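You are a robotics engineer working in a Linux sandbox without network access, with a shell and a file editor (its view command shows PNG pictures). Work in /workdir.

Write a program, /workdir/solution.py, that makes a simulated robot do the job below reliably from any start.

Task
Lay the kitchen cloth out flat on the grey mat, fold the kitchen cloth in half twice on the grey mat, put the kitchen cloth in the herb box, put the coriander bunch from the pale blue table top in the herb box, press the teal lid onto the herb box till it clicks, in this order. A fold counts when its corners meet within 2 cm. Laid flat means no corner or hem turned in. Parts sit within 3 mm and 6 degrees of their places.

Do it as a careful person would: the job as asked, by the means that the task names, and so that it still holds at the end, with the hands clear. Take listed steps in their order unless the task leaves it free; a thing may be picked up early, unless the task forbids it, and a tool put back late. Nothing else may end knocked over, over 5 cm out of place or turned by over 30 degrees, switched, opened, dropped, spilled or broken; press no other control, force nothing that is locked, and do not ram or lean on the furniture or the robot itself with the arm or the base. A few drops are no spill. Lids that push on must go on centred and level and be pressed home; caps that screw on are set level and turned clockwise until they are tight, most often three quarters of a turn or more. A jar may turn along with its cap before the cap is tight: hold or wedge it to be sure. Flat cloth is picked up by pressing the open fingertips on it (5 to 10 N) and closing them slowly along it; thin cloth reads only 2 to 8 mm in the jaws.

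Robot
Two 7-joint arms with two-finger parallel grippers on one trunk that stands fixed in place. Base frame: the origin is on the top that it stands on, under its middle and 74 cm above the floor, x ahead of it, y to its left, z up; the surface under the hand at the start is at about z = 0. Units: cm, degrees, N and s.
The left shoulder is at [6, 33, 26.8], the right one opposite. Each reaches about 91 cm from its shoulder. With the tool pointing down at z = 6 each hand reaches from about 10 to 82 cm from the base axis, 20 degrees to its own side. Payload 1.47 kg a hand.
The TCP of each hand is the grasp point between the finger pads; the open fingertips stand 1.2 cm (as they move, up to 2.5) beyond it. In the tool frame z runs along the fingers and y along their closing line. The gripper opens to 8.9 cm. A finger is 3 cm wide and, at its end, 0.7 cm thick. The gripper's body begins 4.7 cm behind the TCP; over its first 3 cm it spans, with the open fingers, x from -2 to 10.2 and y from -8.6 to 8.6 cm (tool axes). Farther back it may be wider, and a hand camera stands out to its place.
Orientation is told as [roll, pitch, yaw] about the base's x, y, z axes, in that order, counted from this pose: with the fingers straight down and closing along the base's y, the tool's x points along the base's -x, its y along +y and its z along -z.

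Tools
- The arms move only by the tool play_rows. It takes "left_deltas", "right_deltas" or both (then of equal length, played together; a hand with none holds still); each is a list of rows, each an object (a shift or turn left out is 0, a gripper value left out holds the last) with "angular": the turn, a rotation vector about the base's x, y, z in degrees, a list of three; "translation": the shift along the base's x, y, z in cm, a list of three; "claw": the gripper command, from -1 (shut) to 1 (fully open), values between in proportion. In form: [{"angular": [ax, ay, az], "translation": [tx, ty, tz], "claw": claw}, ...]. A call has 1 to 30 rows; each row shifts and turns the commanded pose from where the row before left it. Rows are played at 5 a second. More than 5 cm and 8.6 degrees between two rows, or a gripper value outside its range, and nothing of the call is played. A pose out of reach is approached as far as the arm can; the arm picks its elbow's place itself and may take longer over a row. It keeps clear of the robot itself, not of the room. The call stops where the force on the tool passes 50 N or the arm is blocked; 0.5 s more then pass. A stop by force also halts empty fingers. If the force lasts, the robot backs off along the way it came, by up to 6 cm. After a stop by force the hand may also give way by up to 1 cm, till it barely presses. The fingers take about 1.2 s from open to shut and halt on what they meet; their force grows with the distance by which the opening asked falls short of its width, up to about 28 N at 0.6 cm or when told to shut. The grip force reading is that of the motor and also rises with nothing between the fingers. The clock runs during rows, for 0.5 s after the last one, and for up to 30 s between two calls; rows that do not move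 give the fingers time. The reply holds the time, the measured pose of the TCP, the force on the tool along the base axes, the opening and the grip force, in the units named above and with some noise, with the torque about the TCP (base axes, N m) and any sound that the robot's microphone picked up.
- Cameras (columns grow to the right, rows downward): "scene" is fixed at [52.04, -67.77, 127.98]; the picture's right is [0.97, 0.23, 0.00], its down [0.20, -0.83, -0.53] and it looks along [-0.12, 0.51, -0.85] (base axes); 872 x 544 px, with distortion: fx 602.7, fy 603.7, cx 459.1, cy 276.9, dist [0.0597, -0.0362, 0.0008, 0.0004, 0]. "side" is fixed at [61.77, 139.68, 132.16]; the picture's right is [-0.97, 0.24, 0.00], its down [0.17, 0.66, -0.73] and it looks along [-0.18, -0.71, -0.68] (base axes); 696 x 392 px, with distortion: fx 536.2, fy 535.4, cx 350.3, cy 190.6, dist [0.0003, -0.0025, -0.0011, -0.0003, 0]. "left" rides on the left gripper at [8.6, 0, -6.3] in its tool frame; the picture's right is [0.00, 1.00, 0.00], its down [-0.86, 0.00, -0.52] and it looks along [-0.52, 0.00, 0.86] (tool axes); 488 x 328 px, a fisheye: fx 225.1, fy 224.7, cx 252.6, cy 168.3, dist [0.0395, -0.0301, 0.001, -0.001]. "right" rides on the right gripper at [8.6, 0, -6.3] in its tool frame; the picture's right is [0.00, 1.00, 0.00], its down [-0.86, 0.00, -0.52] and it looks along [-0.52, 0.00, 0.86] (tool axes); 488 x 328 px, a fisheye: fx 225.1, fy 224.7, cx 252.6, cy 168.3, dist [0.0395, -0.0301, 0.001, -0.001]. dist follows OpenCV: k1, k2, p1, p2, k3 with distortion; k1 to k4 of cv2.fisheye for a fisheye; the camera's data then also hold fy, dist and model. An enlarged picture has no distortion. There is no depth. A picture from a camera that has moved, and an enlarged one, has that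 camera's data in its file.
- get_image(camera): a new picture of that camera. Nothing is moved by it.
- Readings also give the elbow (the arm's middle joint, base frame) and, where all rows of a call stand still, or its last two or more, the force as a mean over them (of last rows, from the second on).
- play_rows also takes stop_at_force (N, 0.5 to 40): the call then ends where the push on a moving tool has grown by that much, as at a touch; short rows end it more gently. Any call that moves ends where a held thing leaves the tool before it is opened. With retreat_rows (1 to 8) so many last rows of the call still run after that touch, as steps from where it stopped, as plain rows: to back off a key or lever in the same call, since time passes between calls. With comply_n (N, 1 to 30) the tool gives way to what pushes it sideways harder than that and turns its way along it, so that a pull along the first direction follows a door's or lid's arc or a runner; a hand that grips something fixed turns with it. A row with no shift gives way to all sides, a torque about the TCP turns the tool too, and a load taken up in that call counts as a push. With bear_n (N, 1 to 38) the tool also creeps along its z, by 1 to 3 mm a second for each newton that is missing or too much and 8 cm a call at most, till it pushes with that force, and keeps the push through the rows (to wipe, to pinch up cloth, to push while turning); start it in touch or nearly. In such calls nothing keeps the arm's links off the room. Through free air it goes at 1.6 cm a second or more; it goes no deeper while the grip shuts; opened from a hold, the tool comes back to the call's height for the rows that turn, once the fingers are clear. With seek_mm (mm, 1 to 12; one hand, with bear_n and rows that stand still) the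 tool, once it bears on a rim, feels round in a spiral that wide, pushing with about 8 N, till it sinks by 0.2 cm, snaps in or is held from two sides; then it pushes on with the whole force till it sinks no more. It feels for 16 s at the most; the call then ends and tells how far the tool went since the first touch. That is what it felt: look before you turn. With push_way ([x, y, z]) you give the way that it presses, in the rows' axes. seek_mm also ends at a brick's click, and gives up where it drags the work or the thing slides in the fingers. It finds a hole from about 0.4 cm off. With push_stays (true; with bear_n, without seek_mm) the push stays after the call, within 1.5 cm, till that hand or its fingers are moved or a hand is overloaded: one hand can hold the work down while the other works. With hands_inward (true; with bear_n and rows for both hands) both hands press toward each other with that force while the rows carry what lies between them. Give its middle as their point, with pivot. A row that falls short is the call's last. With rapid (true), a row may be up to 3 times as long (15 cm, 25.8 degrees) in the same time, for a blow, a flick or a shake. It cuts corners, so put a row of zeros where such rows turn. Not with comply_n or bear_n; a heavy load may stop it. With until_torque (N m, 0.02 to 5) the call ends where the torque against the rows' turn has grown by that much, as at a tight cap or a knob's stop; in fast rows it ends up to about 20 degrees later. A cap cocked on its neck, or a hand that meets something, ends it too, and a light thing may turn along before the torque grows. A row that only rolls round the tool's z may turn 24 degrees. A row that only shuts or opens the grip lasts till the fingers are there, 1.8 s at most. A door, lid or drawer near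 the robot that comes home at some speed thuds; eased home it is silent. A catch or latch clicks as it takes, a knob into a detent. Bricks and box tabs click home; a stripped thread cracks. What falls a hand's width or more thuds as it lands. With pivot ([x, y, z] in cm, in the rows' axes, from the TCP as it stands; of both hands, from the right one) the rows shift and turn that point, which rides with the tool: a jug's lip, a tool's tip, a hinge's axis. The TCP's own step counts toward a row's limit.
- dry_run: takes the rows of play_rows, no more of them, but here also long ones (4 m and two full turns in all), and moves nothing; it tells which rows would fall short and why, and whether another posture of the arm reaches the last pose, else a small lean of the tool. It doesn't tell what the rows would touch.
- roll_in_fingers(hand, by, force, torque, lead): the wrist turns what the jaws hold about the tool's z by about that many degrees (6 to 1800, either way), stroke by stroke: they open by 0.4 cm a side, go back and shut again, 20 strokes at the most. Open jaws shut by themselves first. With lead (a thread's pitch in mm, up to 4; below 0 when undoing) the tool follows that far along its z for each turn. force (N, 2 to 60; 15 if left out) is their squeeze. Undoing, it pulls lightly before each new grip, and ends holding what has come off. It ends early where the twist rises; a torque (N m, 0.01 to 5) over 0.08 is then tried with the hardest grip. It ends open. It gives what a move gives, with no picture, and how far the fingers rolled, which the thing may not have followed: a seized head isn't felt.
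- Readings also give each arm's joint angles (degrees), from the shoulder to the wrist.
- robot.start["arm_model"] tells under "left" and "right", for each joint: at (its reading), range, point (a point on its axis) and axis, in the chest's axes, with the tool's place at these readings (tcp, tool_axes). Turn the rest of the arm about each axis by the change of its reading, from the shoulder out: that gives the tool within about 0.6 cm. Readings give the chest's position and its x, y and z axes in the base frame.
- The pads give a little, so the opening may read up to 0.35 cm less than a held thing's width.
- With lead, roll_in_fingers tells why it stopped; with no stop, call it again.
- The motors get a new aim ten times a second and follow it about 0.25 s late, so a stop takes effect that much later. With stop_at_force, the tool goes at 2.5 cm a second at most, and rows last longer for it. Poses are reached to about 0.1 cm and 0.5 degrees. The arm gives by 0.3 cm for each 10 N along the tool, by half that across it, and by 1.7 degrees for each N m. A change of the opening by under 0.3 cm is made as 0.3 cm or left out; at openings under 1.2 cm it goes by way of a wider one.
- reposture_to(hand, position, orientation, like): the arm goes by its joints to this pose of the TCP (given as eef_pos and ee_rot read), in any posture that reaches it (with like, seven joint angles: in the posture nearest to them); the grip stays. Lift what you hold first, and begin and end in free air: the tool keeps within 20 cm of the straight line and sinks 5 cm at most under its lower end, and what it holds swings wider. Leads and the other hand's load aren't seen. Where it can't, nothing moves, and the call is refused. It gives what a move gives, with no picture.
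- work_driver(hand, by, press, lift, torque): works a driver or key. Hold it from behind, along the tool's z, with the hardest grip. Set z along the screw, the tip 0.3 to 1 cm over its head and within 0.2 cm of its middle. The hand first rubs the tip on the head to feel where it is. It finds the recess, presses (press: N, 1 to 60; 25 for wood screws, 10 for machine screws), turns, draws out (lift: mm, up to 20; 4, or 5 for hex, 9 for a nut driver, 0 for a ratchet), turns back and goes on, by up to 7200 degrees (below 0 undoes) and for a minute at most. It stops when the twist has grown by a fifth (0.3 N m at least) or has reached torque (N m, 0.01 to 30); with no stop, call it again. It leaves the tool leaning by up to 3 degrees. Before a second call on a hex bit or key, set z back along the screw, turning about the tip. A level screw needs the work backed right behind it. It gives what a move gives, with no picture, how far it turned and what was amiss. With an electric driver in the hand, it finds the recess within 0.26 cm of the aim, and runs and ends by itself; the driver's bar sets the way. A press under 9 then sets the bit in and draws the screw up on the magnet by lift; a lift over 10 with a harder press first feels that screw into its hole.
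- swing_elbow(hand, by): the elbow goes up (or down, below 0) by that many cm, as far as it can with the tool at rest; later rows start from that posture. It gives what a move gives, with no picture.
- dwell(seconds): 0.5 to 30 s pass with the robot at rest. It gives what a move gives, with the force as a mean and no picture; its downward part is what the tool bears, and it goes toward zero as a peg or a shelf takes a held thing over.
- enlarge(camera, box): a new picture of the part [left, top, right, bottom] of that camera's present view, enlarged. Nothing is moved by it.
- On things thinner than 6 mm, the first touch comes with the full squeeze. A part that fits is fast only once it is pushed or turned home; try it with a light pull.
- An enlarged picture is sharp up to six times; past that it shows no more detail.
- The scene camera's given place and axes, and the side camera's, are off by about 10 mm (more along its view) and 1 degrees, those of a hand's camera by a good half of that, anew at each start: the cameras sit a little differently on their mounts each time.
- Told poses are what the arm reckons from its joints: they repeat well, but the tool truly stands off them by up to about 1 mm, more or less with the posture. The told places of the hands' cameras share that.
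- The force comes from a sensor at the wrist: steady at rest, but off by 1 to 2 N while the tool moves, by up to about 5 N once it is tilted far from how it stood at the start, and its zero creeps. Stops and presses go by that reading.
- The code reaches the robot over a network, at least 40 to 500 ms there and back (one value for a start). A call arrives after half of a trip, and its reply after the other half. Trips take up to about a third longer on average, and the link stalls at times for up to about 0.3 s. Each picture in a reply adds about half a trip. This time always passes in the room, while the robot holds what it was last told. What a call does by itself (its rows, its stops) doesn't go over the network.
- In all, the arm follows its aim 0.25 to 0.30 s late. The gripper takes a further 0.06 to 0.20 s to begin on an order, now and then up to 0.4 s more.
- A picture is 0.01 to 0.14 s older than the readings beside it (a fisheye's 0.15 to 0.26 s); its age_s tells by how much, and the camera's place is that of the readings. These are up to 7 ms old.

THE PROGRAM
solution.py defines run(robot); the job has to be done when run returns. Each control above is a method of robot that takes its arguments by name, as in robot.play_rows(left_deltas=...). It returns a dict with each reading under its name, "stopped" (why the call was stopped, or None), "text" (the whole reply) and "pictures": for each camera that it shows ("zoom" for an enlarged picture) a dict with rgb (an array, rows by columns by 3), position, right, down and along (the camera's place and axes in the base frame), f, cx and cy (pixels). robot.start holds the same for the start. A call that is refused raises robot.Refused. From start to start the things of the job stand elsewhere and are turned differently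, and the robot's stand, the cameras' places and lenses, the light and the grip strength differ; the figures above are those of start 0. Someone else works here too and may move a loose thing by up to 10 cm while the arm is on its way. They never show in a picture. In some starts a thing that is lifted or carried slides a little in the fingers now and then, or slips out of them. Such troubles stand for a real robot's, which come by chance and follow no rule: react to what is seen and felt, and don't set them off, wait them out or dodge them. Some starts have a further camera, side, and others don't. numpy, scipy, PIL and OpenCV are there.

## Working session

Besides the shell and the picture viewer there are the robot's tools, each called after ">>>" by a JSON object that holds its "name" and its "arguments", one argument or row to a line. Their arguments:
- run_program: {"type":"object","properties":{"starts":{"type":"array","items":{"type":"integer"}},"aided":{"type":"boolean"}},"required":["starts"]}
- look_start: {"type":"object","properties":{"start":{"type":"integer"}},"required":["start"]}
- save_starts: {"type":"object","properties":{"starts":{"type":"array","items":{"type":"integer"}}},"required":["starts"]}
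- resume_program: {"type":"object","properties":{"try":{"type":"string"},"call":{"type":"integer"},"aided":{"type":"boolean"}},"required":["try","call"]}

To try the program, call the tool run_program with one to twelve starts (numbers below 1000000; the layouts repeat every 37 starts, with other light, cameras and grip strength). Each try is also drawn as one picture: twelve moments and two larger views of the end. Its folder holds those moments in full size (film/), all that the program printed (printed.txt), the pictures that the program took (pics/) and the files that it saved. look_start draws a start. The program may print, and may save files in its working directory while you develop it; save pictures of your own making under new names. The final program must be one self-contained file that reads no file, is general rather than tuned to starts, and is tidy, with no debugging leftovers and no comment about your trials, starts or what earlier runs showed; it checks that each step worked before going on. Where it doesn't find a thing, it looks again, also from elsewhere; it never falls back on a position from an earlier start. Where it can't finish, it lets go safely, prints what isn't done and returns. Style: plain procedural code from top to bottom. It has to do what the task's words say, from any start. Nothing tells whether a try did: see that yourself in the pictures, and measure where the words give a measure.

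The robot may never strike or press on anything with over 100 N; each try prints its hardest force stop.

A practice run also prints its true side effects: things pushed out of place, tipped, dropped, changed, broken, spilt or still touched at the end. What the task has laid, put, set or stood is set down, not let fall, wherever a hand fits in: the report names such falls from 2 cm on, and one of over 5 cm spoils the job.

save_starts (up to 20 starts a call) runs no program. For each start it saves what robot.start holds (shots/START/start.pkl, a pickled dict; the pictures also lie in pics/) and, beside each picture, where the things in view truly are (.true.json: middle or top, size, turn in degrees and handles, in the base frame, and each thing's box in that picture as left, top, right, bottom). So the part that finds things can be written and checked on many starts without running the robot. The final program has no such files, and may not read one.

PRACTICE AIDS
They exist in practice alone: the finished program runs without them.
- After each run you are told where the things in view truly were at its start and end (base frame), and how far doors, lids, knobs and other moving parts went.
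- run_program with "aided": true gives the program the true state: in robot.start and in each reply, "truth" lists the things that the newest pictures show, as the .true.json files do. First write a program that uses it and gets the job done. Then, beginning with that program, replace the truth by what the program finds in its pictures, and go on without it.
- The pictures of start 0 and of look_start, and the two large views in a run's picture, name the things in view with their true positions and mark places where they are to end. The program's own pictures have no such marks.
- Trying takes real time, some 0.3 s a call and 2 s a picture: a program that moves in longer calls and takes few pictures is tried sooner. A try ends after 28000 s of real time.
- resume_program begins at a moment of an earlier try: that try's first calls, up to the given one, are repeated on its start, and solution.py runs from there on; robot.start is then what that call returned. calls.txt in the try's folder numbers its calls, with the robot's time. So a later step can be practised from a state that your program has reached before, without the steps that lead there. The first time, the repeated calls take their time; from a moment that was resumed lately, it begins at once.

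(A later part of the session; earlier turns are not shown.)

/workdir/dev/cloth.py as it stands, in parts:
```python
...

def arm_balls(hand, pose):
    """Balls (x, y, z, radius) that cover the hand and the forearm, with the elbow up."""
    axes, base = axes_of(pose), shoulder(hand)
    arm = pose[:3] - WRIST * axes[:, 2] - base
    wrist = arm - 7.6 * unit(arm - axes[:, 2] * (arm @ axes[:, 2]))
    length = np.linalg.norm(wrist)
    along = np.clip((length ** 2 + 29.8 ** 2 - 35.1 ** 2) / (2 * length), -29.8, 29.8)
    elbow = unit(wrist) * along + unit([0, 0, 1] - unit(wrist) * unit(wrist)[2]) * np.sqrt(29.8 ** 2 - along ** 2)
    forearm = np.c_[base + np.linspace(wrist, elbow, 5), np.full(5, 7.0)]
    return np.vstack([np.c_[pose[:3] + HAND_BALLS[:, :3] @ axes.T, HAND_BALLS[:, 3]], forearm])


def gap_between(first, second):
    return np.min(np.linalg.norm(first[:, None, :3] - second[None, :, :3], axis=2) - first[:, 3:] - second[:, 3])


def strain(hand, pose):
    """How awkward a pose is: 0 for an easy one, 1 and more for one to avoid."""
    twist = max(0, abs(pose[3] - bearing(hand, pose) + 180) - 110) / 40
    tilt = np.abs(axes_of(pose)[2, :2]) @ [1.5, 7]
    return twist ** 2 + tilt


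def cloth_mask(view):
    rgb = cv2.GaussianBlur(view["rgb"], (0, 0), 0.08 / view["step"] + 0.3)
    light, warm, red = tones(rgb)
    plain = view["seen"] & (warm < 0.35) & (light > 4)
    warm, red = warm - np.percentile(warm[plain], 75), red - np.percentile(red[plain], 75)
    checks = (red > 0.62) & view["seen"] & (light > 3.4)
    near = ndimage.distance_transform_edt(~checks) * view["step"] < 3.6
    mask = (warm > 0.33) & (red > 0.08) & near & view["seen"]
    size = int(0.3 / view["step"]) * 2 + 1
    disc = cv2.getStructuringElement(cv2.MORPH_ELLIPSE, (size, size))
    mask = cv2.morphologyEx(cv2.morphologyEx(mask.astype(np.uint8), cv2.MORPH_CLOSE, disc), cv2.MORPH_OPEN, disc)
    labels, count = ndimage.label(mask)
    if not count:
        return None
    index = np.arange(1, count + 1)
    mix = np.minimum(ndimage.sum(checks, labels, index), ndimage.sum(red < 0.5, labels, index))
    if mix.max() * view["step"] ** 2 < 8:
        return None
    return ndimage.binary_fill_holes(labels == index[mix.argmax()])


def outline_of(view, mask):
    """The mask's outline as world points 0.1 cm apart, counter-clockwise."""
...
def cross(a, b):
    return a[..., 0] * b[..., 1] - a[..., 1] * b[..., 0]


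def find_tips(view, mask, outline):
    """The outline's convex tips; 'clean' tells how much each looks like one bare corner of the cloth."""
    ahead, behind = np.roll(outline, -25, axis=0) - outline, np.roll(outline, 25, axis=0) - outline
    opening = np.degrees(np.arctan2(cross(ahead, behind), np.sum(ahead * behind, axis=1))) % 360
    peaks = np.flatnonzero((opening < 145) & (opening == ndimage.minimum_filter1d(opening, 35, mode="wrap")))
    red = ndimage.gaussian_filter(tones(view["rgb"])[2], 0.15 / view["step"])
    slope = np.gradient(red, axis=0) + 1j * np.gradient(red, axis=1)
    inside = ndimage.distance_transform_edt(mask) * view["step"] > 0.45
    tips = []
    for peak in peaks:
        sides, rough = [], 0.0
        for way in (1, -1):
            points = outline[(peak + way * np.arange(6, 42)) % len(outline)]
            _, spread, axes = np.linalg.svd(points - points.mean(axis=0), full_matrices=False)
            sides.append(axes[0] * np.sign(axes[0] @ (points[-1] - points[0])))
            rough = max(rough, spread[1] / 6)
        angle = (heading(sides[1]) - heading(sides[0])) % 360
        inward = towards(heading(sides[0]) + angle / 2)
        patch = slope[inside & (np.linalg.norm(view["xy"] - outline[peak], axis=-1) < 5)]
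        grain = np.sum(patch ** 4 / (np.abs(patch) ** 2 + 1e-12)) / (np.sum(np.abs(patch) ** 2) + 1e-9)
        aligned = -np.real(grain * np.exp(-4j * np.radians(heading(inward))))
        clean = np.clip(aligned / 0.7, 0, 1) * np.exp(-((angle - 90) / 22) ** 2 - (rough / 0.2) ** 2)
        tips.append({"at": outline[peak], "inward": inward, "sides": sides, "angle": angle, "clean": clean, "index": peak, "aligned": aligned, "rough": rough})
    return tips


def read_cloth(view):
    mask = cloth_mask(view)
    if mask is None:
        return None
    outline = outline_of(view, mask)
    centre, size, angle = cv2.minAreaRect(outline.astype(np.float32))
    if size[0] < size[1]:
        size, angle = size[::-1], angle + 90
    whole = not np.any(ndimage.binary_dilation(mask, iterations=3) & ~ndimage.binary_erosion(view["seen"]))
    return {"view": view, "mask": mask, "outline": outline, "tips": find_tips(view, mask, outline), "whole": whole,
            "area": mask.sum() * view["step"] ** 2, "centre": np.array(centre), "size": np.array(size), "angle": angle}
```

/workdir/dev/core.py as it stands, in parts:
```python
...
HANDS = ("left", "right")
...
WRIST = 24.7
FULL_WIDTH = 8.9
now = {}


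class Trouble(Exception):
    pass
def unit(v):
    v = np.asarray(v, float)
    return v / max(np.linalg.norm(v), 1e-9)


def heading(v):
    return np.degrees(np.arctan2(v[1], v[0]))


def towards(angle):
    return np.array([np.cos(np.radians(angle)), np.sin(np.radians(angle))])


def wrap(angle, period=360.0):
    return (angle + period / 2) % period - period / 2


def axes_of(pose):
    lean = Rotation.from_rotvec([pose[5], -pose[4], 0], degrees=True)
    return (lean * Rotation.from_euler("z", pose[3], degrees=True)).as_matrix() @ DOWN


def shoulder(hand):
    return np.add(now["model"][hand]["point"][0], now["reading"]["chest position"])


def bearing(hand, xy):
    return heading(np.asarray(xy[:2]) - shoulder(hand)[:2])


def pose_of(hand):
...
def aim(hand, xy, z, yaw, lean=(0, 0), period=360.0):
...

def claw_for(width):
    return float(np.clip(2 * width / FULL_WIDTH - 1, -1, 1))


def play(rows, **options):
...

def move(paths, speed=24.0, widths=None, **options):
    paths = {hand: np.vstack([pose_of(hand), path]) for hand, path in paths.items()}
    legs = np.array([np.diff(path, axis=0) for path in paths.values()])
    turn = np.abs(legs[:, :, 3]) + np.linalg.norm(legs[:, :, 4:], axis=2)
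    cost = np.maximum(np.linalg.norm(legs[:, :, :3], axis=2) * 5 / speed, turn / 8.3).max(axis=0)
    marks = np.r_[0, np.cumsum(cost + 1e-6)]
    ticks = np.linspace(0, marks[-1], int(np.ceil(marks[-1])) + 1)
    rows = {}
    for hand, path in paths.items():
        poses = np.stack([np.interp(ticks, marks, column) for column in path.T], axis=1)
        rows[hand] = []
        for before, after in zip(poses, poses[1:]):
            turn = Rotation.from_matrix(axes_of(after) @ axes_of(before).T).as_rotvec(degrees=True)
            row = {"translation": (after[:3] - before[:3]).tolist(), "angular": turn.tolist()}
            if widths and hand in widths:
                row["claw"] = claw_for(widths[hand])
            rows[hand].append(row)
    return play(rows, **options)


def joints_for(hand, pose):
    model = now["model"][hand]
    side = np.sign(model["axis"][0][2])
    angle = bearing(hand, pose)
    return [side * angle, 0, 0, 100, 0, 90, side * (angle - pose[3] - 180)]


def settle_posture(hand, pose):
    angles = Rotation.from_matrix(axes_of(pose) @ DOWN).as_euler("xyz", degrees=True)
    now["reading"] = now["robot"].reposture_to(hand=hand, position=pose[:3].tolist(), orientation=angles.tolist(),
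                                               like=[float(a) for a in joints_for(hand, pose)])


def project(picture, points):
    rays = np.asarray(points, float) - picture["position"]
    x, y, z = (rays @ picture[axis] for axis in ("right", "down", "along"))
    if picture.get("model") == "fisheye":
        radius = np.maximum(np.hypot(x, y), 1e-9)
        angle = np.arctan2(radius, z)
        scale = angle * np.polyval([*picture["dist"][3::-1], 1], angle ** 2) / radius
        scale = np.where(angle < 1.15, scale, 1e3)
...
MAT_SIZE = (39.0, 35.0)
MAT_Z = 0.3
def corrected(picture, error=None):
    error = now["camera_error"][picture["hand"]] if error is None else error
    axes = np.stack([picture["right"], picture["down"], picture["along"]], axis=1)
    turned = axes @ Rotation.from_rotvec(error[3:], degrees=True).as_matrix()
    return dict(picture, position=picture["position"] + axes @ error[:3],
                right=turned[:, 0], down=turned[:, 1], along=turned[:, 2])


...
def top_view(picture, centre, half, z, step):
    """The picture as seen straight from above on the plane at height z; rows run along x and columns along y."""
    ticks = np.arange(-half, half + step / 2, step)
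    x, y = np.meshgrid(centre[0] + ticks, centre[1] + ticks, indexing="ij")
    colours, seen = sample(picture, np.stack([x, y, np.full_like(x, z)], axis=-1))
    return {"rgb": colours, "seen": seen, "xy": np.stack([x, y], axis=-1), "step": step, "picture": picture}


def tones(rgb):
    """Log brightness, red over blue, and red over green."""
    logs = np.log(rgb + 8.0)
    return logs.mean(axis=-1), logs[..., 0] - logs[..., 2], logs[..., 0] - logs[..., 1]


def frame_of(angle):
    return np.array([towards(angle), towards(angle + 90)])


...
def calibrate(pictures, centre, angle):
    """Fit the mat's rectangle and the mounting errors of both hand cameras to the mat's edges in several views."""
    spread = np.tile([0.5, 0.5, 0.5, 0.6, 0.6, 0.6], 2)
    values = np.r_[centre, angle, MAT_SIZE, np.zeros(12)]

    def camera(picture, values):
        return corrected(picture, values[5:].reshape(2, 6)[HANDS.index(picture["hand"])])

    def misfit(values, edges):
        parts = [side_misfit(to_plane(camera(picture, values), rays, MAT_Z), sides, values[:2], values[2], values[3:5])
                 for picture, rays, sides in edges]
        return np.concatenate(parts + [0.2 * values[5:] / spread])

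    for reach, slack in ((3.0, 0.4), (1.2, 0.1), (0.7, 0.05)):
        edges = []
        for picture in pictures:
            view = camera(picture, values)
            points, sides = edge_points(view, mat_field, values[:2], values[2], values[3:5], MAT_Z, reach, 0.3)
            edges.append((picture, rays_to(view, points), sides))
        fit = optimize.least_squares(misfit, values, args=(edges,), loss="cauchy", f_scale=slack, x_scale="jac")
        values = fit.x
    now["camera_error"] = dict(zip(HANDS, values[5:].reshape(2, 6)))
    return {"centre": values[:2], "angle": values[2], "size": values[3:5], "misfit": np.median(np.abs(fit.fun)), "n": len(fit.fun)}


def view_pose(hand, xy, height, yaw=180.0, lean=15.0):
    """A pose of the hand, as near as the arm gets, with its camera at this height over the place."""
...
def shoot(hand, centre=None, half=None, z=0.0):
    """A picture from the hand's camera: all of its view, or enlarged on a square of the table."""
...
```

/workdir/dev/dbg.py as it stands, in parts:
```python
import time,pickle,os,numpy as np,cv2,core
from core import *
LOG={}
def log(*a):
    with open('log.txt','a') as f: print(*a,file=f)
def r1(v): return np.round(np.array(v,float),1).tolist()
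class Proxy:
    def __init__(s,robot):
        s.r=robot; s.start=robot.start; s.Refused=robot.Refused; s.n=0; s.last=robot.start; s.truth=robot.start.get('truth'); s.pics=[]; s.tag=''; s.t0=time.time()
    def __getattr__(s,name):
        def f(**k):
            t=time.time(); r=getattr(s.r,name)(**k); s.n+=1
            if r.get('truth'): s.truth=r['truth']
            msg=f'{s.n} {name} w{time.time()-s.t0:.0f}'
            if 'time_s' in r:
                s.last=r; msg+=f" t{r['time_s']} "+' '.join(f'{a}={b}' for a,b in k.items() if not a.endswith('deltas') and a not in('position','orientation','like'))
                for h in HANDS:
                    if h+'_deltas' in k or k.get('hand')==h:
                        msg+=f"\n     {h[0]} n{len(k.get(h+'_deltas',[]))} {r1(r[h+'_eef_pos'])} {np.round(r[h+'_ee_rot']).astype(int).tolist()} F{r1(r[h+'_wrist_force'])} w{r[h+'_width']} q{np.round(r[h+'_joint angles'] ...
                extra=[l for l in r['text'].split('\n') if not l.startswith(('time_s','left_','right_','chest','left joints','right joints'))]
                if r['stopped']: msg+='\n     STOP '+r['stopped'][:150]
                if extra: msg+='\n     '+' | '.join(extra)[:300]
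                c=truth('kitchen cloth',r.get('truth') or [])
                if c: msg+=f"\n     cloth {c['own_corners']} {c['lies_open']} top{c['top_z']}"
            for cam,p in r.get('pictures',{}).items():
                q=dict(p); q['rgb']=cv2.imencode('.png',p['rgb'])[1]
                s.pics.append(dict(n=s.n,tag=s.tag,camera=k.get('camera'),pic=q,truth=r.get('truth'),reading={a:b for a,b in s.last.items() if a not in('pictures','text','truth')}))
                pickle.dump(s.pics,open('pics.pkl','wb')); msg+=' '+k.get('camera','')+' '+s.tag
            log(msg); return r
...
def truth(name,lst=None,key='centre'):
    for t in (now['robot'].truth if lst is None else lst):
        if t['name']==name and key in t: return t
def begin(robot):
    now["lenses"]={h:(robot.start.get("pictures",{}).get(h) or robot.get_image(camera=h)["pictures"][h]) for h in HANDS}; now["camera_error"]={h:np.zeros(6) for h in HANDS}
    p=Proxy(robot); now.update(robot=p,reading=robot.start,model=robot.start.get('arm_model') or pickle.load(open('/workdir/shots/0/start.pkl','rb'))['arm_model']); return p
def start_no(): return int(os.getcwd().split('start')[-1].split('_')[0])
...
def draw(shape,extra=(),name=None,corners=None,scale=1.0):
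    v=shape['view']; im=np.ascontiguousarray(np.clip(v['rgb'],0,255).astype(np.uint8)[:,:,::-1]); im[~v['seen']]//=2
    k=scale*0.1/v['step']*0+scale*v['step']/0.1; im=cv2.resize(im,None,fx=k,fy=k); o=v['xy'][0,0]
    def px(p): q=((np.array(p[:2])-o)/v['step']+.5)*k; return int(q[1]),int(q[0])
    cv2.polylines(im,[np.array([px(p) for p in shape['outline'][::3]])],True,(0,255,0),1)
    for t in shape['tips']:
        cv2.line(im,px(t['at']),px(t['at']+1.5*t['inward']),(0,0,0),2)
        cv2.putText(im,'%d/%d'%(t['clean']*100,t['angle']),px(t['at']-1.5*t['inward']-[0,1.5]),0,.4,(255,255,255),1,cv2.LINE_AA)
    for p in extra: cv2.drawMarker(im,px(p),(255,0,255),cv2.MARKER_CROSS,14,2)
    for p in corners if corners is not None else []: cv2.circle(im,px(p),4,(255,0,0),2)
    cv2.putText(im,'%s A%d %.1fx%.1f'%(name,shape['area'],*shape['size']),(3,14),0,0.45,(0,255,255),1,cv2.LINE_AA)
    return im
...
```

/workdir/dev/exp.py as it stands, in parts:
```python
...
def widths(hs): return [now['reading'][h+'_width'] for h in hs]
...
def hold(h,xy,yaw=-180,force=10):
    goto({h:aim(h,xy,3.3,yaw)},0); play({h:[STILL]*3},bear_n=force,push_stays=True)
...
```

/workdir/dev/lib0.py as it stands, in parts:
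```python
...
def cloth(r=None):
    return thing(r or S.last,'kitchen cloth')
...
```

View /tmp/m.png

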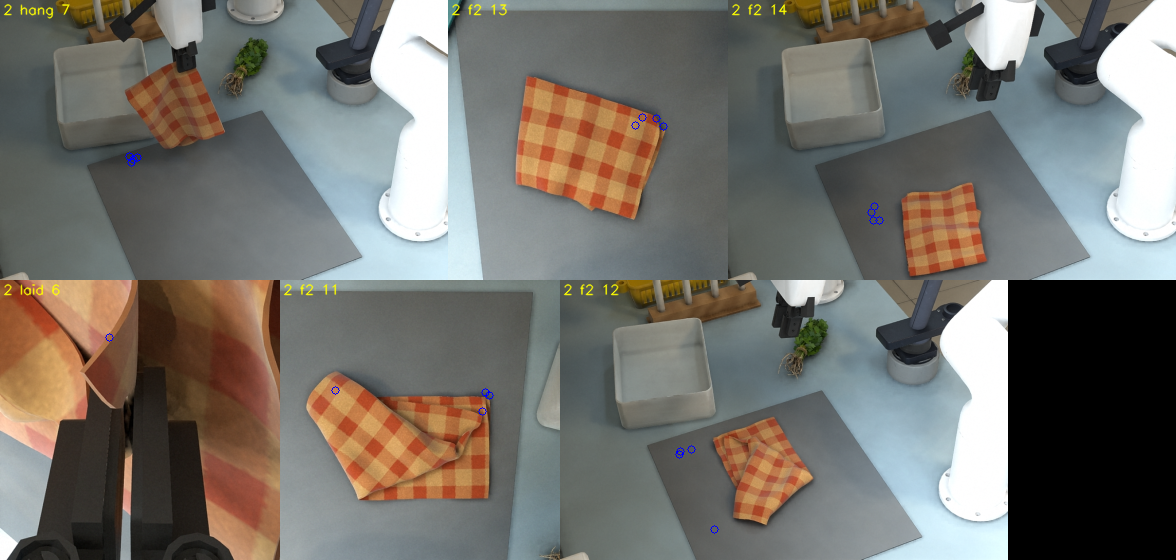

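```bash
cd /workdir; python - <<'EOF'
import re
s=open('dev/core.py').read()
# arm clearance moves into core, move() gets a guard
s=s.replace('''def claw_for(width):''','''def arm_balls(hand, pose):
    """Balls (x, y, z, radius) that cover the hand and the forearm, with the elbow up."""
    axes, base = axes_of(pose), shoulder(hand)
    arm = pose[:3] - WRIST * axes[:, 2] - base
    wrist = arm - 7.6 * unit(arm - axes[:, 2] * (arm @ axes[:, 2]))
    length = np.linalg.norm(wrist)
    along = np.clip((length ** 2 + 29.8 ** 2 - 35.1 ** 2) / (2 * length), -29.8, 29.8)
    elbow = unit(wrist) * along + unit([0, 0, 1] - unit(wrist) * unit(wrist)[2]) * np.sqrt(29.8 ** 2 - along ** 2)
    forearm = np.c_[base + np.linspace(wrist, elbow, 5), np.full(5, 6.5)]
    return np.vstack([np.c_[pose[:3] + HAND_BALLS[:, :3] @ axes.T, HAND_BALLS[:, 3]], forearm])


def gap_between(first, second):
    return np.min(np.linalg.norm(first[:, None, :3] - second[None, :, :3], axis=2) - first[:, 3:] - second[:, 3])


def clearance(left_poses, right_poses):
    return min(gap_between(arm_balls("left", left), arm_balls("right", right))
               for left, right in zip(left_poses, right_poses))


def strain(hand, pose):
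    """How awkward a pose is: 0 for an easy one, 1 and more for one to avoid."""
    twist = max(0, abs(pose[3] - bearing(hand, pose) + 180) - 100) / 35
    return twist ** 2 + np.abs(axes_of(pose)[2, :2]) @ [1.5, 5]


def raised(pose, z):
    return np.r_[pose[:2], z, pose[3:]]


def claw_for(width):''')
s=s.replace('''FULL_WIDTH = 8.9
''','''FULL_WIDTH = 8.9
HAND_BALLS = np.array([[0, 0, 0.5, 2.8], [0, 3, -6, 4.0], [0, -3, -6, 4.0], [8.6, 0, -6.3, 2.8], [-0.5, 0, -12, 5.5],
                       [0, 0, -19, 5.0], [0, 0, -25, 5.5]])
STILL = {"translation": [0.0, 0.0, 0.0]}
''')
old=s[s.index('def move('):s.index('def joints_for')]
new='''def move(paths, speed=24.0, widths=None, **options):
    """Take the hands through their lists of poses in step; tells why the move was stopped, if it was."""
    paths = {hand: np.vstack([pose_of(hand), path]) for hand, path in paths.items()}
    legs = np.array([np.diff(path, axis=0) for path in paths.values()])
    turn = np.abs(legs[:, :, 3]) + np.linalg.norm(legs[:, :, 4:], axis=2)
    cost = np.maximum(np.linalg.norm(legs[:, :, :3], axis=2) * 5 / speed, turn / 8.3).max(axis=0)
    marks = np.r_[0, np.cumsum(cost + 1e-6)]
    ticks = np.linspace(0, marks[-1], int(np.ceil(marks[-1])) + 1)
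    poses = {hand: np.stack([np.interp(ticks, marks, column) for column in path.T], axis=1)
             for hand, path in paths.items()}
    both = [poses.get(hand, [pose_of(hand)] * len(ticks)) for hand in HANDS]
    if clearance(*both) < min(0, clearance(both[0][:1], both[1][:1])) - 0.5:
        raise Trouble("the arms are in each other's way")
    rows = {hand: [] for hand in paths}
    for hand in paths:
        for before, after in zip(poses[hand], poses[hand][1:]):
            turn = Rotation.from_matrix(axes_of(after) @ axes_of(before).T).as_rotvec(degrees=True)
            row = {"translation": (after[:3] - before[:3]).tolist(), "angular": turn.tolist()}
            if widths and hand in widths:
                row["claw"] = claw_for(widths[hand])
            rows[hand].append(row)
    return play(rows, **options)


def travel(goals, height=14.0, width=None):
    """Go up to a safe height, across, and down to the goal of each hand."""
    paths = {}
    for hand, goal in goals.items():
        here = pose_of(hand)
        start = here if here[2] > height else aim(hand, here, height, here[3], here[4:])
        end = goal if goal[2] > height else aim(hand, goal, height, goal[3], goal[4:])
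        paths[hand] = [start, *way_round(hand, start, end), goal]
    return move(paths, widths=None if width is None else dict.fromkeys(goals, width))


def way_round(hand, start, end):
    """Poses from start to end that keep their distance from the hand's own shoulder."""
    base = shoulder(hand)[:2]
    least = min(24.0, *(np.linalg.norm(pose[:2] - base) for pose in (start, end)))
    poses = np.linspace(start, end, 7)[1:]
    for pose in poses:
        pose[:2] = base + unit(pose[:2] - base) * max(least, np.linalg.norm(pose[:2] - base))
    return poses


def set_jaws(hands, width):
    play({hand: [{"claw": claw_for(width)}] for hand in hands})


def width_of(hand):
    return now["reading"][hand + "_width"]


def force_on(hand):
    return np.array(now["reading"][hand + "_wrist_force"])


'''
s=s.replace(old,new)
s=s.replace('''    values = np.r_[centre, angle, MAT_SIZE, np.zeros(12)]''','''    values = np.r_[centre, angle, MAT_SIZE, np.zeros(12)]''')
s=s.replace('''parts + [0.2 * values[5:] / spread])''','''parts + [0.2 * values[5:] / spread, 0.2 * (values[3:5] - MAT_SIZE)])''')
s+='''

def park_pose(hand):
    """A place for the idle hand, high beside the mat."""
    middle = now["mat"]["centre"][1]
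    return aim(hand, [36, max(middle + 36, 42) if hand == "left" else min(middle - 36, -10)], 33, -180)


def other(hand):
    return HANDS[1 - HANDS.index(hand)]


def look(hand, centre, half, z=MAT_Z, height=38.0, yaw=180.0):
    """Park the other hand, bring this one over the place and take an enlarged picture of it."""
    travel({hand: view_pose(hand, centre, height, yaw), other(hand): park_pose(other(hand))})
    return shoot(hand, centre, half, z)


def survey():
    """Bring both arms into a posture with the elbows up, find the mat and true up the hand cameras on its edges."""
    pictures = []
    for hand, y in (("left", 42), ("right", -10)):
        settle_posture(hand, aim(hand, [40, y], 45, -180, (20, 0)))
    for hand in HANDS:
        pictures.append(shoot(hand))
    centre, angle, score = max(map(spot_mat, pictures), key=lambda found: found[2])
    now["mat"] = {"centre": centre}
    views = []
    for hand in HANDS:
        middle = bearing(hand, centre) - 180
        for turn, height in ((-100, 36), (0, 38), (100, 32)):
            views.append(look(hand, centre, 28, height=height, yaw=middle + turn))
    now["mat"] = calibrate(views, centre, angle)
    return pictures
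'''
open('dev/core.py','w').write(s)

s=open('dev/cloth.py').read()
s=s[s.index('def cloth_mask'):]
s='''from core import *

CLOTH_SIZE = (32.2, 25.0)
TIP_DEPTH = 2.5


'''+s
s=s[:s.index('def find_tips')]+'''def find_tips(view, mask, outline):
    """The outline's convex tips; 'clean' tells how much each looks like one bare corner of the cloth."""
    ahead, behind = np.roll(outline, -25, axis=0) - outline, np.roll(outline, 25, axis=0) - outline
    opening = np.degrees(np.arctan2(cross(ahead, behind), np.sum(ahead * behind, axis=1))) % 360
    peaks = np.flatnonzero((opening < 145) & (opening == ndimage.minimum_filter1d(opening, 35, mode="wrap")))
    red = ndimage.gaussian_filter(tones(view["rgb"])[2], 0.2 / view["step"])
    slope = np.gradient(red, axis=0) + 1j * np.gradient(red, axis=1)
    inside = ndimage.distance_transform_edt(mask) * view["step"] > 0.55
    tips = []
    for peak in peaks:
        sides, rough = [], 0.0
        for way in (1, -1):
            points = outline[(peak + way * np.arange(6, 42)) % len(outline)]
            _, spread, axes = np.linalg.svd(points - points.mean(axis=0), full_matrices=False)
            sides.append(axes[0] * np.sign(axes[0] @ (points[-1] - points[0])))
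            rough = max(rough, spread[1] / 6)
        angle = (heading(sides[1]) - heading(sides[0])) % 360
        inward = towards(heading(sides[0]) + angle / 2)
        patch = slope[inside & (np.linalg.norm(view["xy"] - outline[peak], axis=-1) < 6)]
        grain = np.sum(patch ** 4 / (np.abs(patch) ** 2 + 1e-12)) / (np.sum(np.abs(patch) ** 2) + 1e-9)
        aligned = -np.real(grain * np.exp(-4j * np.radians(heading(inward))))
        clean = np.clip(aligned / 0.6, 0, 1) * np.exp(-((angle - 87) / 28) ** 2 - (rough / 0.25) ** 2)
        tips.append({"at": outline[peak], "inward": inward, "sides": sides, "angle": angle, "clean": clean,
                     "aligned": aligned, "rough": rough})
    return tips


def read_cloth(view):
    mask = cloth_mask(view)
    if mask is None:
        return None
    outline = outline_of(view, mask)
    centre, size, angle = cv2.minAreaRect(outline.astype(np.float32))
    if size[0] < size[1]:
        size, angle = size[::-1], angle + 90
    whole = not np.any(ndimage.binary_dilation(mask, iterations=3) & ~ndimage.binary_erosion(view["seen"]))
    return {"view": view, "mask": mask, "outline": outline, "tips": find_tips(view, mask, outline), "whole": whole,
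            "area": mask.sum() * view["step"] ** 2, "centre": np.array(centre), "size": np.array(size), "angle": angle}


def fit_rectangle(outline, centre, angle, size):
    """The rectangle that follows most of an outline, and how far the outline stays from each of its corners."""
    def misfit(values):
        local = (outline[::4] - values[:2]) @ frame_of(values[2]).T
        return np.max(np.abs(local) - values[3:] / 2, axis=1)

    values = optimize.least_squares(misfit, np.r_[centre, angle, size], loss="cauchy", f_scale=0.25).x
    corners = values[:2] + (np.array([[1, 1], [-1, 1], [-1, -1], [1, -1]]) * values[3:] / 2) @ frame_of(values[2])
    gaps = np.linalg.norm(outline[None] - corners[:, None], axis=2).min(axis=1)
    return {"centre": values[:2], "angle": values[2], "size": values[3:], "corners": corners, "gaps": gaps,
            "bulge": np.max(np.abs(misfit(values)))}


def cloth_places(pictures):
    """Where wide pictures show the cloth."""
    shapes = [read_cloth(top_view(corrected(picture), picture["position"], 55, 1.0, 0.25)) for picture in pictures]
    return [shape["centre"] for shape in shapes if shape]


def see_cloth(guess, half=26.0, z=0.6):
    """The cloth's shape as seen from above; the search widens if it is not where it was expected."""
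    middle = now["mat"]["centre"]
    elsewhere = [middle, middle + [-8, 32], middle + [-8, -20]]
    for _ in range(7):
        picture = corrected(look("left", guess, half, z))
        shape = read_cloth(top_view(picture, guess, half, z, 0.12))
        if shape and shape["whole"]:
            return dict(shape, box=fit_rectangle(shape["outline"], shape["centre"], shape["angle"], shape["size"]))
        places = cloth_places([shoot("left")]) or [elsewhere[0]]
        guess, half, elsewhere = places[0], 27.0, elsewhere[1:] + elsewhere[:1]
    raise Trouble("the cloth is not to be seen")


def ground_at(xy):
    mat = now["mat"]
    return MAT_Z * np.all(np.abs((xy - mat["centre"]) @ frame_of(mat["angle"]).T) < mat["size"] / 2)


def grip_pose(hand, xy, yaw, period=180.0):
    """The pose in which the fingertips are just over the cloth at this place."""
    pose = aim(hand, xy, 3.3, yaw, period=period)
    axes = axes_of(pose)
    pose[:3] = np.r_[xy, ground_at(xy) + 0.45 + 1.5 * abs(axes[2, 0])] - TIP_DEPTH * axes[:, 2]
    return pose


def pinch(grips, width, force=10.0):
    """Press the open fingertips on the cloth and close them along it; tells whether each hand holds it."""
    above = {hand: raised(pose, pose[2] + 3) for hand, pose in grips.items()}
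    if travel(above, width=width) or move({hand: [pose] for hand, pose in grips.items()}, speed=8):
        return False
    play({hand: [STILL] * 2 for hand in grips}, bear_n=force)
    closing = [{"claw": claw_for(step), "translation": [0, 0, 0.001]} for step in np.linspace(width, 0, 6)[1:]]
    play({hand: closing + [STILL] for hand in grips}, bear_n=force)
    return holding(grips)


def holding(hands):
    return all(width_of(hand) > 0.14 for hand in hands)


def let_go(hands, width=4.0):
    """Lower what the hands hold to the table, open them and draw them back along the fingers."""
    poses = {hand: pose_of(hand) for hand in hands}
    if any(pose[2] > 5 and width_of(hand) > 0.05 for hand, pose in poses.items()):
        middle = now["mat"]["centre"]
        shift = middle - np.mean([pose[:2] for pose in poses.values()], axis=0)
        move({hand: [aim(hand, pose[:2] + shift, min(pose[2], 14), pose[3]), aim(hand, pose[:2] + shift, 5, pose[3])]
              for hand, pose in poses.items()}, speed=15)
    set_jaws(hands, width)
    poses = {hand: pose_of(hand) for hand in hands}
    move({hand: [np.r_[pose[:3] - 7 * axes_of(pose)[:, 2], pose[3:]]] for hand, pose in poses.items()})


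def tip_grip(tip, depth):
    return tip["at"] + depth * tip["inward"]


def trail_cloth(shape, tried):
    """Lift the cloth by one tip and trail it out over the mat, so that a corner comes to lie at the far end."""
    def cost(tip):
        pose = grip_pose("left", tip_grip(tip, 3), heading(tip["inward"]))
        again = sum(np.linalg.norm(tip["at"] - place) < 3 for place in tried)
        return strain("left", pose) + 1.5 * again + tip["angle"] / 150 - tip["clean"] - np.linalg.norm(
            tip["at"] - shape["centre"]) / 12

    tip = min(shape["tips"], key=cost)
    tried.append(tip["at"])
    grip = grip_pose("left", tip_grip(tip, 3), heading(tip["inward"]))
    if not pinch({"left": grip}, 5.0):
        let_go(["left"])
        return shape["centre"]
    middle = now["mat"]["centre"]
    start, end = np.array([31.0, middle[1] + 26]), np.array([37.0, middle[1] - 14])
    top = aim("left", (grip[:2] + start) / 2, 36, grip[3])
    if not move({"left": [aim("left", grip, 16, grip[3]), top, aim("left", start, 43, -180)]}):
        move({"left": [aim("left", start + share * (end - start), z, -180)
                       for share, z in ((0.2, 38), (0.9, 8), (1, 4))]}, speed=18)
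    let_go(["left"])
    return middle


def edge_pairs(shape):
    """Pairs of tips worth holding with both hands, each with its merit and the length of cloth that would hang."""
    tips, pairs = shape["tips"], []
    for first in tips:
        for second in tips:
            chord = second["at"] - first["at"]
            length = np.linalg.norm(chord)
            if length < 19:
                continue
            skew = min(abs(wrap(heading(side) - heading(chord))) for side in first["sides"])
            straight = first["clean"] * np.exp(-(skew / 13) ** 2) * (0.65 + 0.35 * second["clean"])
            for held, hanging, worth in ((*CLOTH_SIZE, 1.0), (*CLOTH_SIZE[::-1], 0.6)):
                merit = worth * straight * np.exp(-((length - held + 0.8) / 3) ** 2)
                pairs.append((merit, first, second, hanging))
            across = min(length / 36, 1) ** 2 * (0.1 + 0.12 * first["clean"] + 0.05 * second["clean"])
            pairs.append((across, first, second, CLOTH_SIZE[1]))
    return sorted(pairs, key=lambda pair: -pair[0])


def pair_poses(middle, gap, turn, z, yaws, lean=(0, 0)):
    """Poses of both hands, a gap apart on a line turned so far from the y axis."""
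    half = gap / 2 * towards(90 + turn)
    return {"left": aim("left", middle + half, z, yaws["left"] + turn, lean),
            "right": aim("right", middle - half, z, yaws["right"] + turn, lean)}


def through(steps):
    return {hand: [step[hand] for step in steps] for hand in HANDS}


def plan_lay(shape, tips, hanging, depth):
    """The easiest way to take two tips and lay the cloth out from them, with its cost."""
    mat, best = now["mat"]["centre"], {"cost": np.inf}
    for order in (tips, tips[::-1]):
        places = {hand: tip_grip(tip, depth) for hand, tip in zip(HANDS, order)}
        line, middle = places["left"] - places["right"], (places["left"] + places["right"]) / 2
        turn, gap = wrap(heading(line) - 90), np.linalg.norm(line)
        way = np.sign(cross(line, np.mean(shape["outline"], axis=0) - middle))
        end = np.array([mat[0] + 3.5 + way * (hanging / 2 - 0.7 * depth), mat[1]])
        start = end - [way * (hanging + 4), 0]
        for flips in ((0, 0), (0, 180), (180, 0), (180, 180)):
            grips = {hand: grip_pose(hand, places[hand], heading(tip["inward"]) + flip, 360)
                     for hand, tip, flip in zip(HANDS, order, flips)}
            yaws = {hand: grips[hand][3] - turn for hand in HANDS}
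            lift = [pair_poses(middle + share * (start - middle), gap - 1, turn * (1 - share), z, yaws)
                    for share, z in ((0, 10), (0.2, 18), (0.5, hanging), (0.8, hanging + 3), (1, hanging + 3))]
            paths = through([grips, *lift, pair_poses(end, gap, 0, 3.3, yaws)])
            cost = sum(strain(hand, path[0]) + 0.5 * strain(hand, path[-1]) for hand, path in paths.items())
            cost += abs(turn) / 150 + 3 * any(np.abs(np.diff(path, axis=0)[:, 3]).max() > 120 for path in paths.values())
            if cost < min(best["cost"], 3) and clearance(*paths.values()) > 1.5:
                best = {"cost": cost, "grips": grips, "lift": lift, "yaws": yaws, "start": start, "end": end,
                        "gap": gap, "hanging": hanging}
    return best


def stretch(middle, gap, z, yaws):
    """Draw the hands apart in small steps until the held edge is taut; gives the gap that just spans it."""
    def pull():
        return (force_on("right")[1] - force_on("left")[1]) / 2

    slack = pull()
    for _ in range(7):
        gap += 0.9
        if move(through([pair_poses(middle, gap, 0, z, yaws)]), speed=4) or not holding(HANDS):
            return None
        if pull() - slack > 0.7:
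            return gap - 0.2 - (pull() - slack) / 3
    return gap


def lay_cloth(plan, width):
    """Hang the cloth from both hands and draw it down on to the mat; tells whether both kept their hold."""
    start, end, yaws, z = plan["start"], plan["end"], plan["yaws"], plan["hanging"] + 3
    gap = (pinch(plan["grips"], width) and not move(through(plan["lift"]), speed=18) and holding(HANDS)
           and stretch(start, plan["gap"] - 1, z, yaws))
    if gap:
        way = unit(end - start)
        slope = ((start + 8 * way, z - 4.5), (end - 6 * way, 8), (end - 3 * way, 4.4), (end, 3.3))
        move(through([pair_poses(middle, gap, 0, height, yaws) for middle, height in slope]), speed=15)
    let_go(HANDS)
    return bool(gap)


def lies_flat(shape):
    box, mat = shape["box"], now["mat"]
    inside = np.abs((box["corners"] - mat["centre"]) @ frame_of(mat["angle"]).T) < mat["size"] / 2 + 0.5
    return (np.all(np.abs(box["size"] - CLOTH_SIZE) < 1.1) and box["gaps"].max() < 1.3 and box["bulge"] < 1.5
            and inside.all() and abs(wrap(box["angle"] - 90, 180)) < 20)


def flatten(guess):
    """Work the cloth out until it lies flat on the mat; gives its shape."""
    tried, widest, stalls = [], 0.0, 0
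    for turn in range(14):
        shape = see_cloth(guess)
        if lies_flat(shape):
            return shape
        stalls = 0 if shape["area"] > widest + 15 else stalls + 1
        widest, plan = max(widest, shape["area"]), None
        on_mat = np.linalg.norm(shape["centre"] - now["mat"]["centre"]) < 20
        if on_mat and (stalls < 3 or shape["area"] > 0.85 * np.prod(CLOTH_SIZE)):
            options = [(merit, plan_lay(shape, tips, hanging, 2.9)) for merit, *tips, hanging in edge_pairs(shape)[:8]]
            options = [(merit / (1 + plan["cost"] / 3), plan) for merit, plan in options if merit > 0.06]
            merit, plan = max(options, key=lambda option: option[0], default=(0, None))
            plan = plan if merit > 0 else None
        if plan:
            lay_cloth(plan, 4.2)
            guess = now["mat"]["centre"] + [3, 0]
        else:
            guess, widest = trail_cloth(shape, tried), 0.0
    raise Trouble("the cloth does not come to lie flat")
'''
open('dev/cloth.py','w').write(s)

s=open('dev/dbg.py').read()
s=s.replace("truth=r.get('truth'),reading=","truth=r.get('truth'),err=dict(now['camera_error']),reading=")
s+='''
def hook(mod,name,after=None,before=None):
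    f=getattr(mod,name)
    def g(*a,**k):
        if before: before(*a,**k)
        r=f(*a,**k)
        if after: after(r,*a,**k)
        return r
    import sys
    for m in list(sys.modules.values()):
        if getattr(m,'__file__',None) and '/workdir/' in m.__file__ and getattr(m,name,None) is f: setattr(m,name,g)
'''
open('dev/dbg.py','w').write(s)
EOF
cat > dev/drive.py <<'EOF'
from dbg import *
import cloth,traceback
from cloth import *
S={'n':0,'shape':None,'line':[]}
def tr(): return truth('kitchen cloth') if now['robot'].truth else None
def save(extra=()):
    sh=S['shape']; T=S['T']
    im=draw(sh,extra,'%d.%d %s'%(start_no(),S['n'],T['lies_open'] if T else ''),T['own_corners'] if T else None)
    cv2.imwrite('shape%02d.png'%S['n'],cv2.resize(im,(520,520))[::-1,::-1][::-1,::-1])
def seen(r,*a,**k):
    S['n']+=1; S['shape']=r; S['T']=T=tr(); save(); b=r['box']
    log('SEEN',S['n'],'area %.0f'%r['area'],r1(b['size']),'gaps',r1(b['gaps']),'bulge %.1f'%b['bulge'],r1(b['centre']),'%.1f'%b['angle'],T and (T['lies_open'],T['top_z'],T['own_corners']))
    S['line'].append('%.0f'%(r['area']/8.05))
def pinching(g,*a,**k): save([p[:2] for p in g.values()]); S['line'].append('p%d'%len(g))
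def pinched(r,g,*a,**k):
    log('PINCH',r,[width_of(h) for h in g])
    if not r: S['line'].append('MISS')
def laid(r,*a,**k):
    if not r: S['line'].append('LOST')
def install():
    hook(cloth,'see_cloth',seen); hook(cloth,'pinch',pinched,pinching); hook(cloth,'lay_cloth',laid)
def finish():
    print(' '.join(S['line']),'t',now['reading']['time_s'],'calls',now['robot'].n)
EOF
cat > dev/shapes.py <<'EOF'
import sys,glob,cv2,numpy as np
# shapes.py run H [starts] [slice]
pre,H=sys.argv[1],int(sys.argv[2]); st=sys.argv[3].split(',') if len(sys.argv)>3 and sys.argv[3] else None
sl=eval('slice(%s)'%sys.argv[4]) if len(sys.argv)>4 else slice(0,7)
rows=[]
for d in sorted(sum([glob.glob(f'/workdir/runs/{q}_start*') for q in pre.split('+')],[]),key=lambda d:int(d.split('start')[-1])):
    if st and d.split('start')[-1] not in st: continue
    ims=[cv2.resize(cv2.imread(f),(H,H),interpolation=cv2.INTER_AREA) for f in sorted(glob.glob(d+'/shape*.png'))[sl]]
    if ims: rows.append(np.hstack(ims))
W=max(r.shape[1] for r in rows)
rows=[np.pad(r,((0,0),(0,W-r.shape[1]),(0,0))) for r in rows]
k=max(1,1900//W); rows+=[rows[0]*0]*(-len(rows)%k)
cv2.imwrite('/tmp/m.png',np.vstack([np.hstack(rows[i:i+k]) for i in range(0,len(rows),k)]))
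EOF
sed -i 's/px(t\[.at.\]-1.5\*t\[.inward.\]-\[0,1.5\]),0,.4,(255,255,255),1/px(t["at"]-2*t["inward"]-[-.5,3]),0,.62,(255,255,255),2/; s/(3,14),0,0.45,(0,255,255),1,cv2.LINE_AA)\n    return/XX/' dev/dbg.py
sed -i "s/\*shape\['size'\]),(3,14),0,0.45,(0,255,255),1/*shape['size']),(3,24),0,0.8,(0,255,255),2/; s/cv2.MARKER_CROSS,14,2/cv2.MARKER_CROSS,24,3/; s/cv2.circle(im,px(p),4,(255,0,0),2)/cv2.circle(im,px(p),7,(255,0,0),3)/" dev/dbg.py
cat > solution.py <<'EOF'
import sys; sys.path.insert(0,'/workdir/dev')
from drive import *
def run(robot):
    robot=begin(robot); install()
    try:
        pics=survey(); m=now['mat']; t=truth('grey mat',robot.start['truth'],'top')['top']
        print('mat',np.round(m['centre']-t[:2],2),np.round(m['size'],2),'%.2f %.3f'%(m['angle'],m['misfit']))
        sh=cloth.flatten(cloth_places(pics)[0]); print('FLAT',tr()['lies_open'],tr()['top_z'])
    except Trouble as e: print('TROUBLE',e)
    except Exception: print(traceback.format_exc()[-500:])
    finish()
EOF
python -c "
import sys; sys.path.insert(0,'dev')
import drive"
```

```text
(no output)
```

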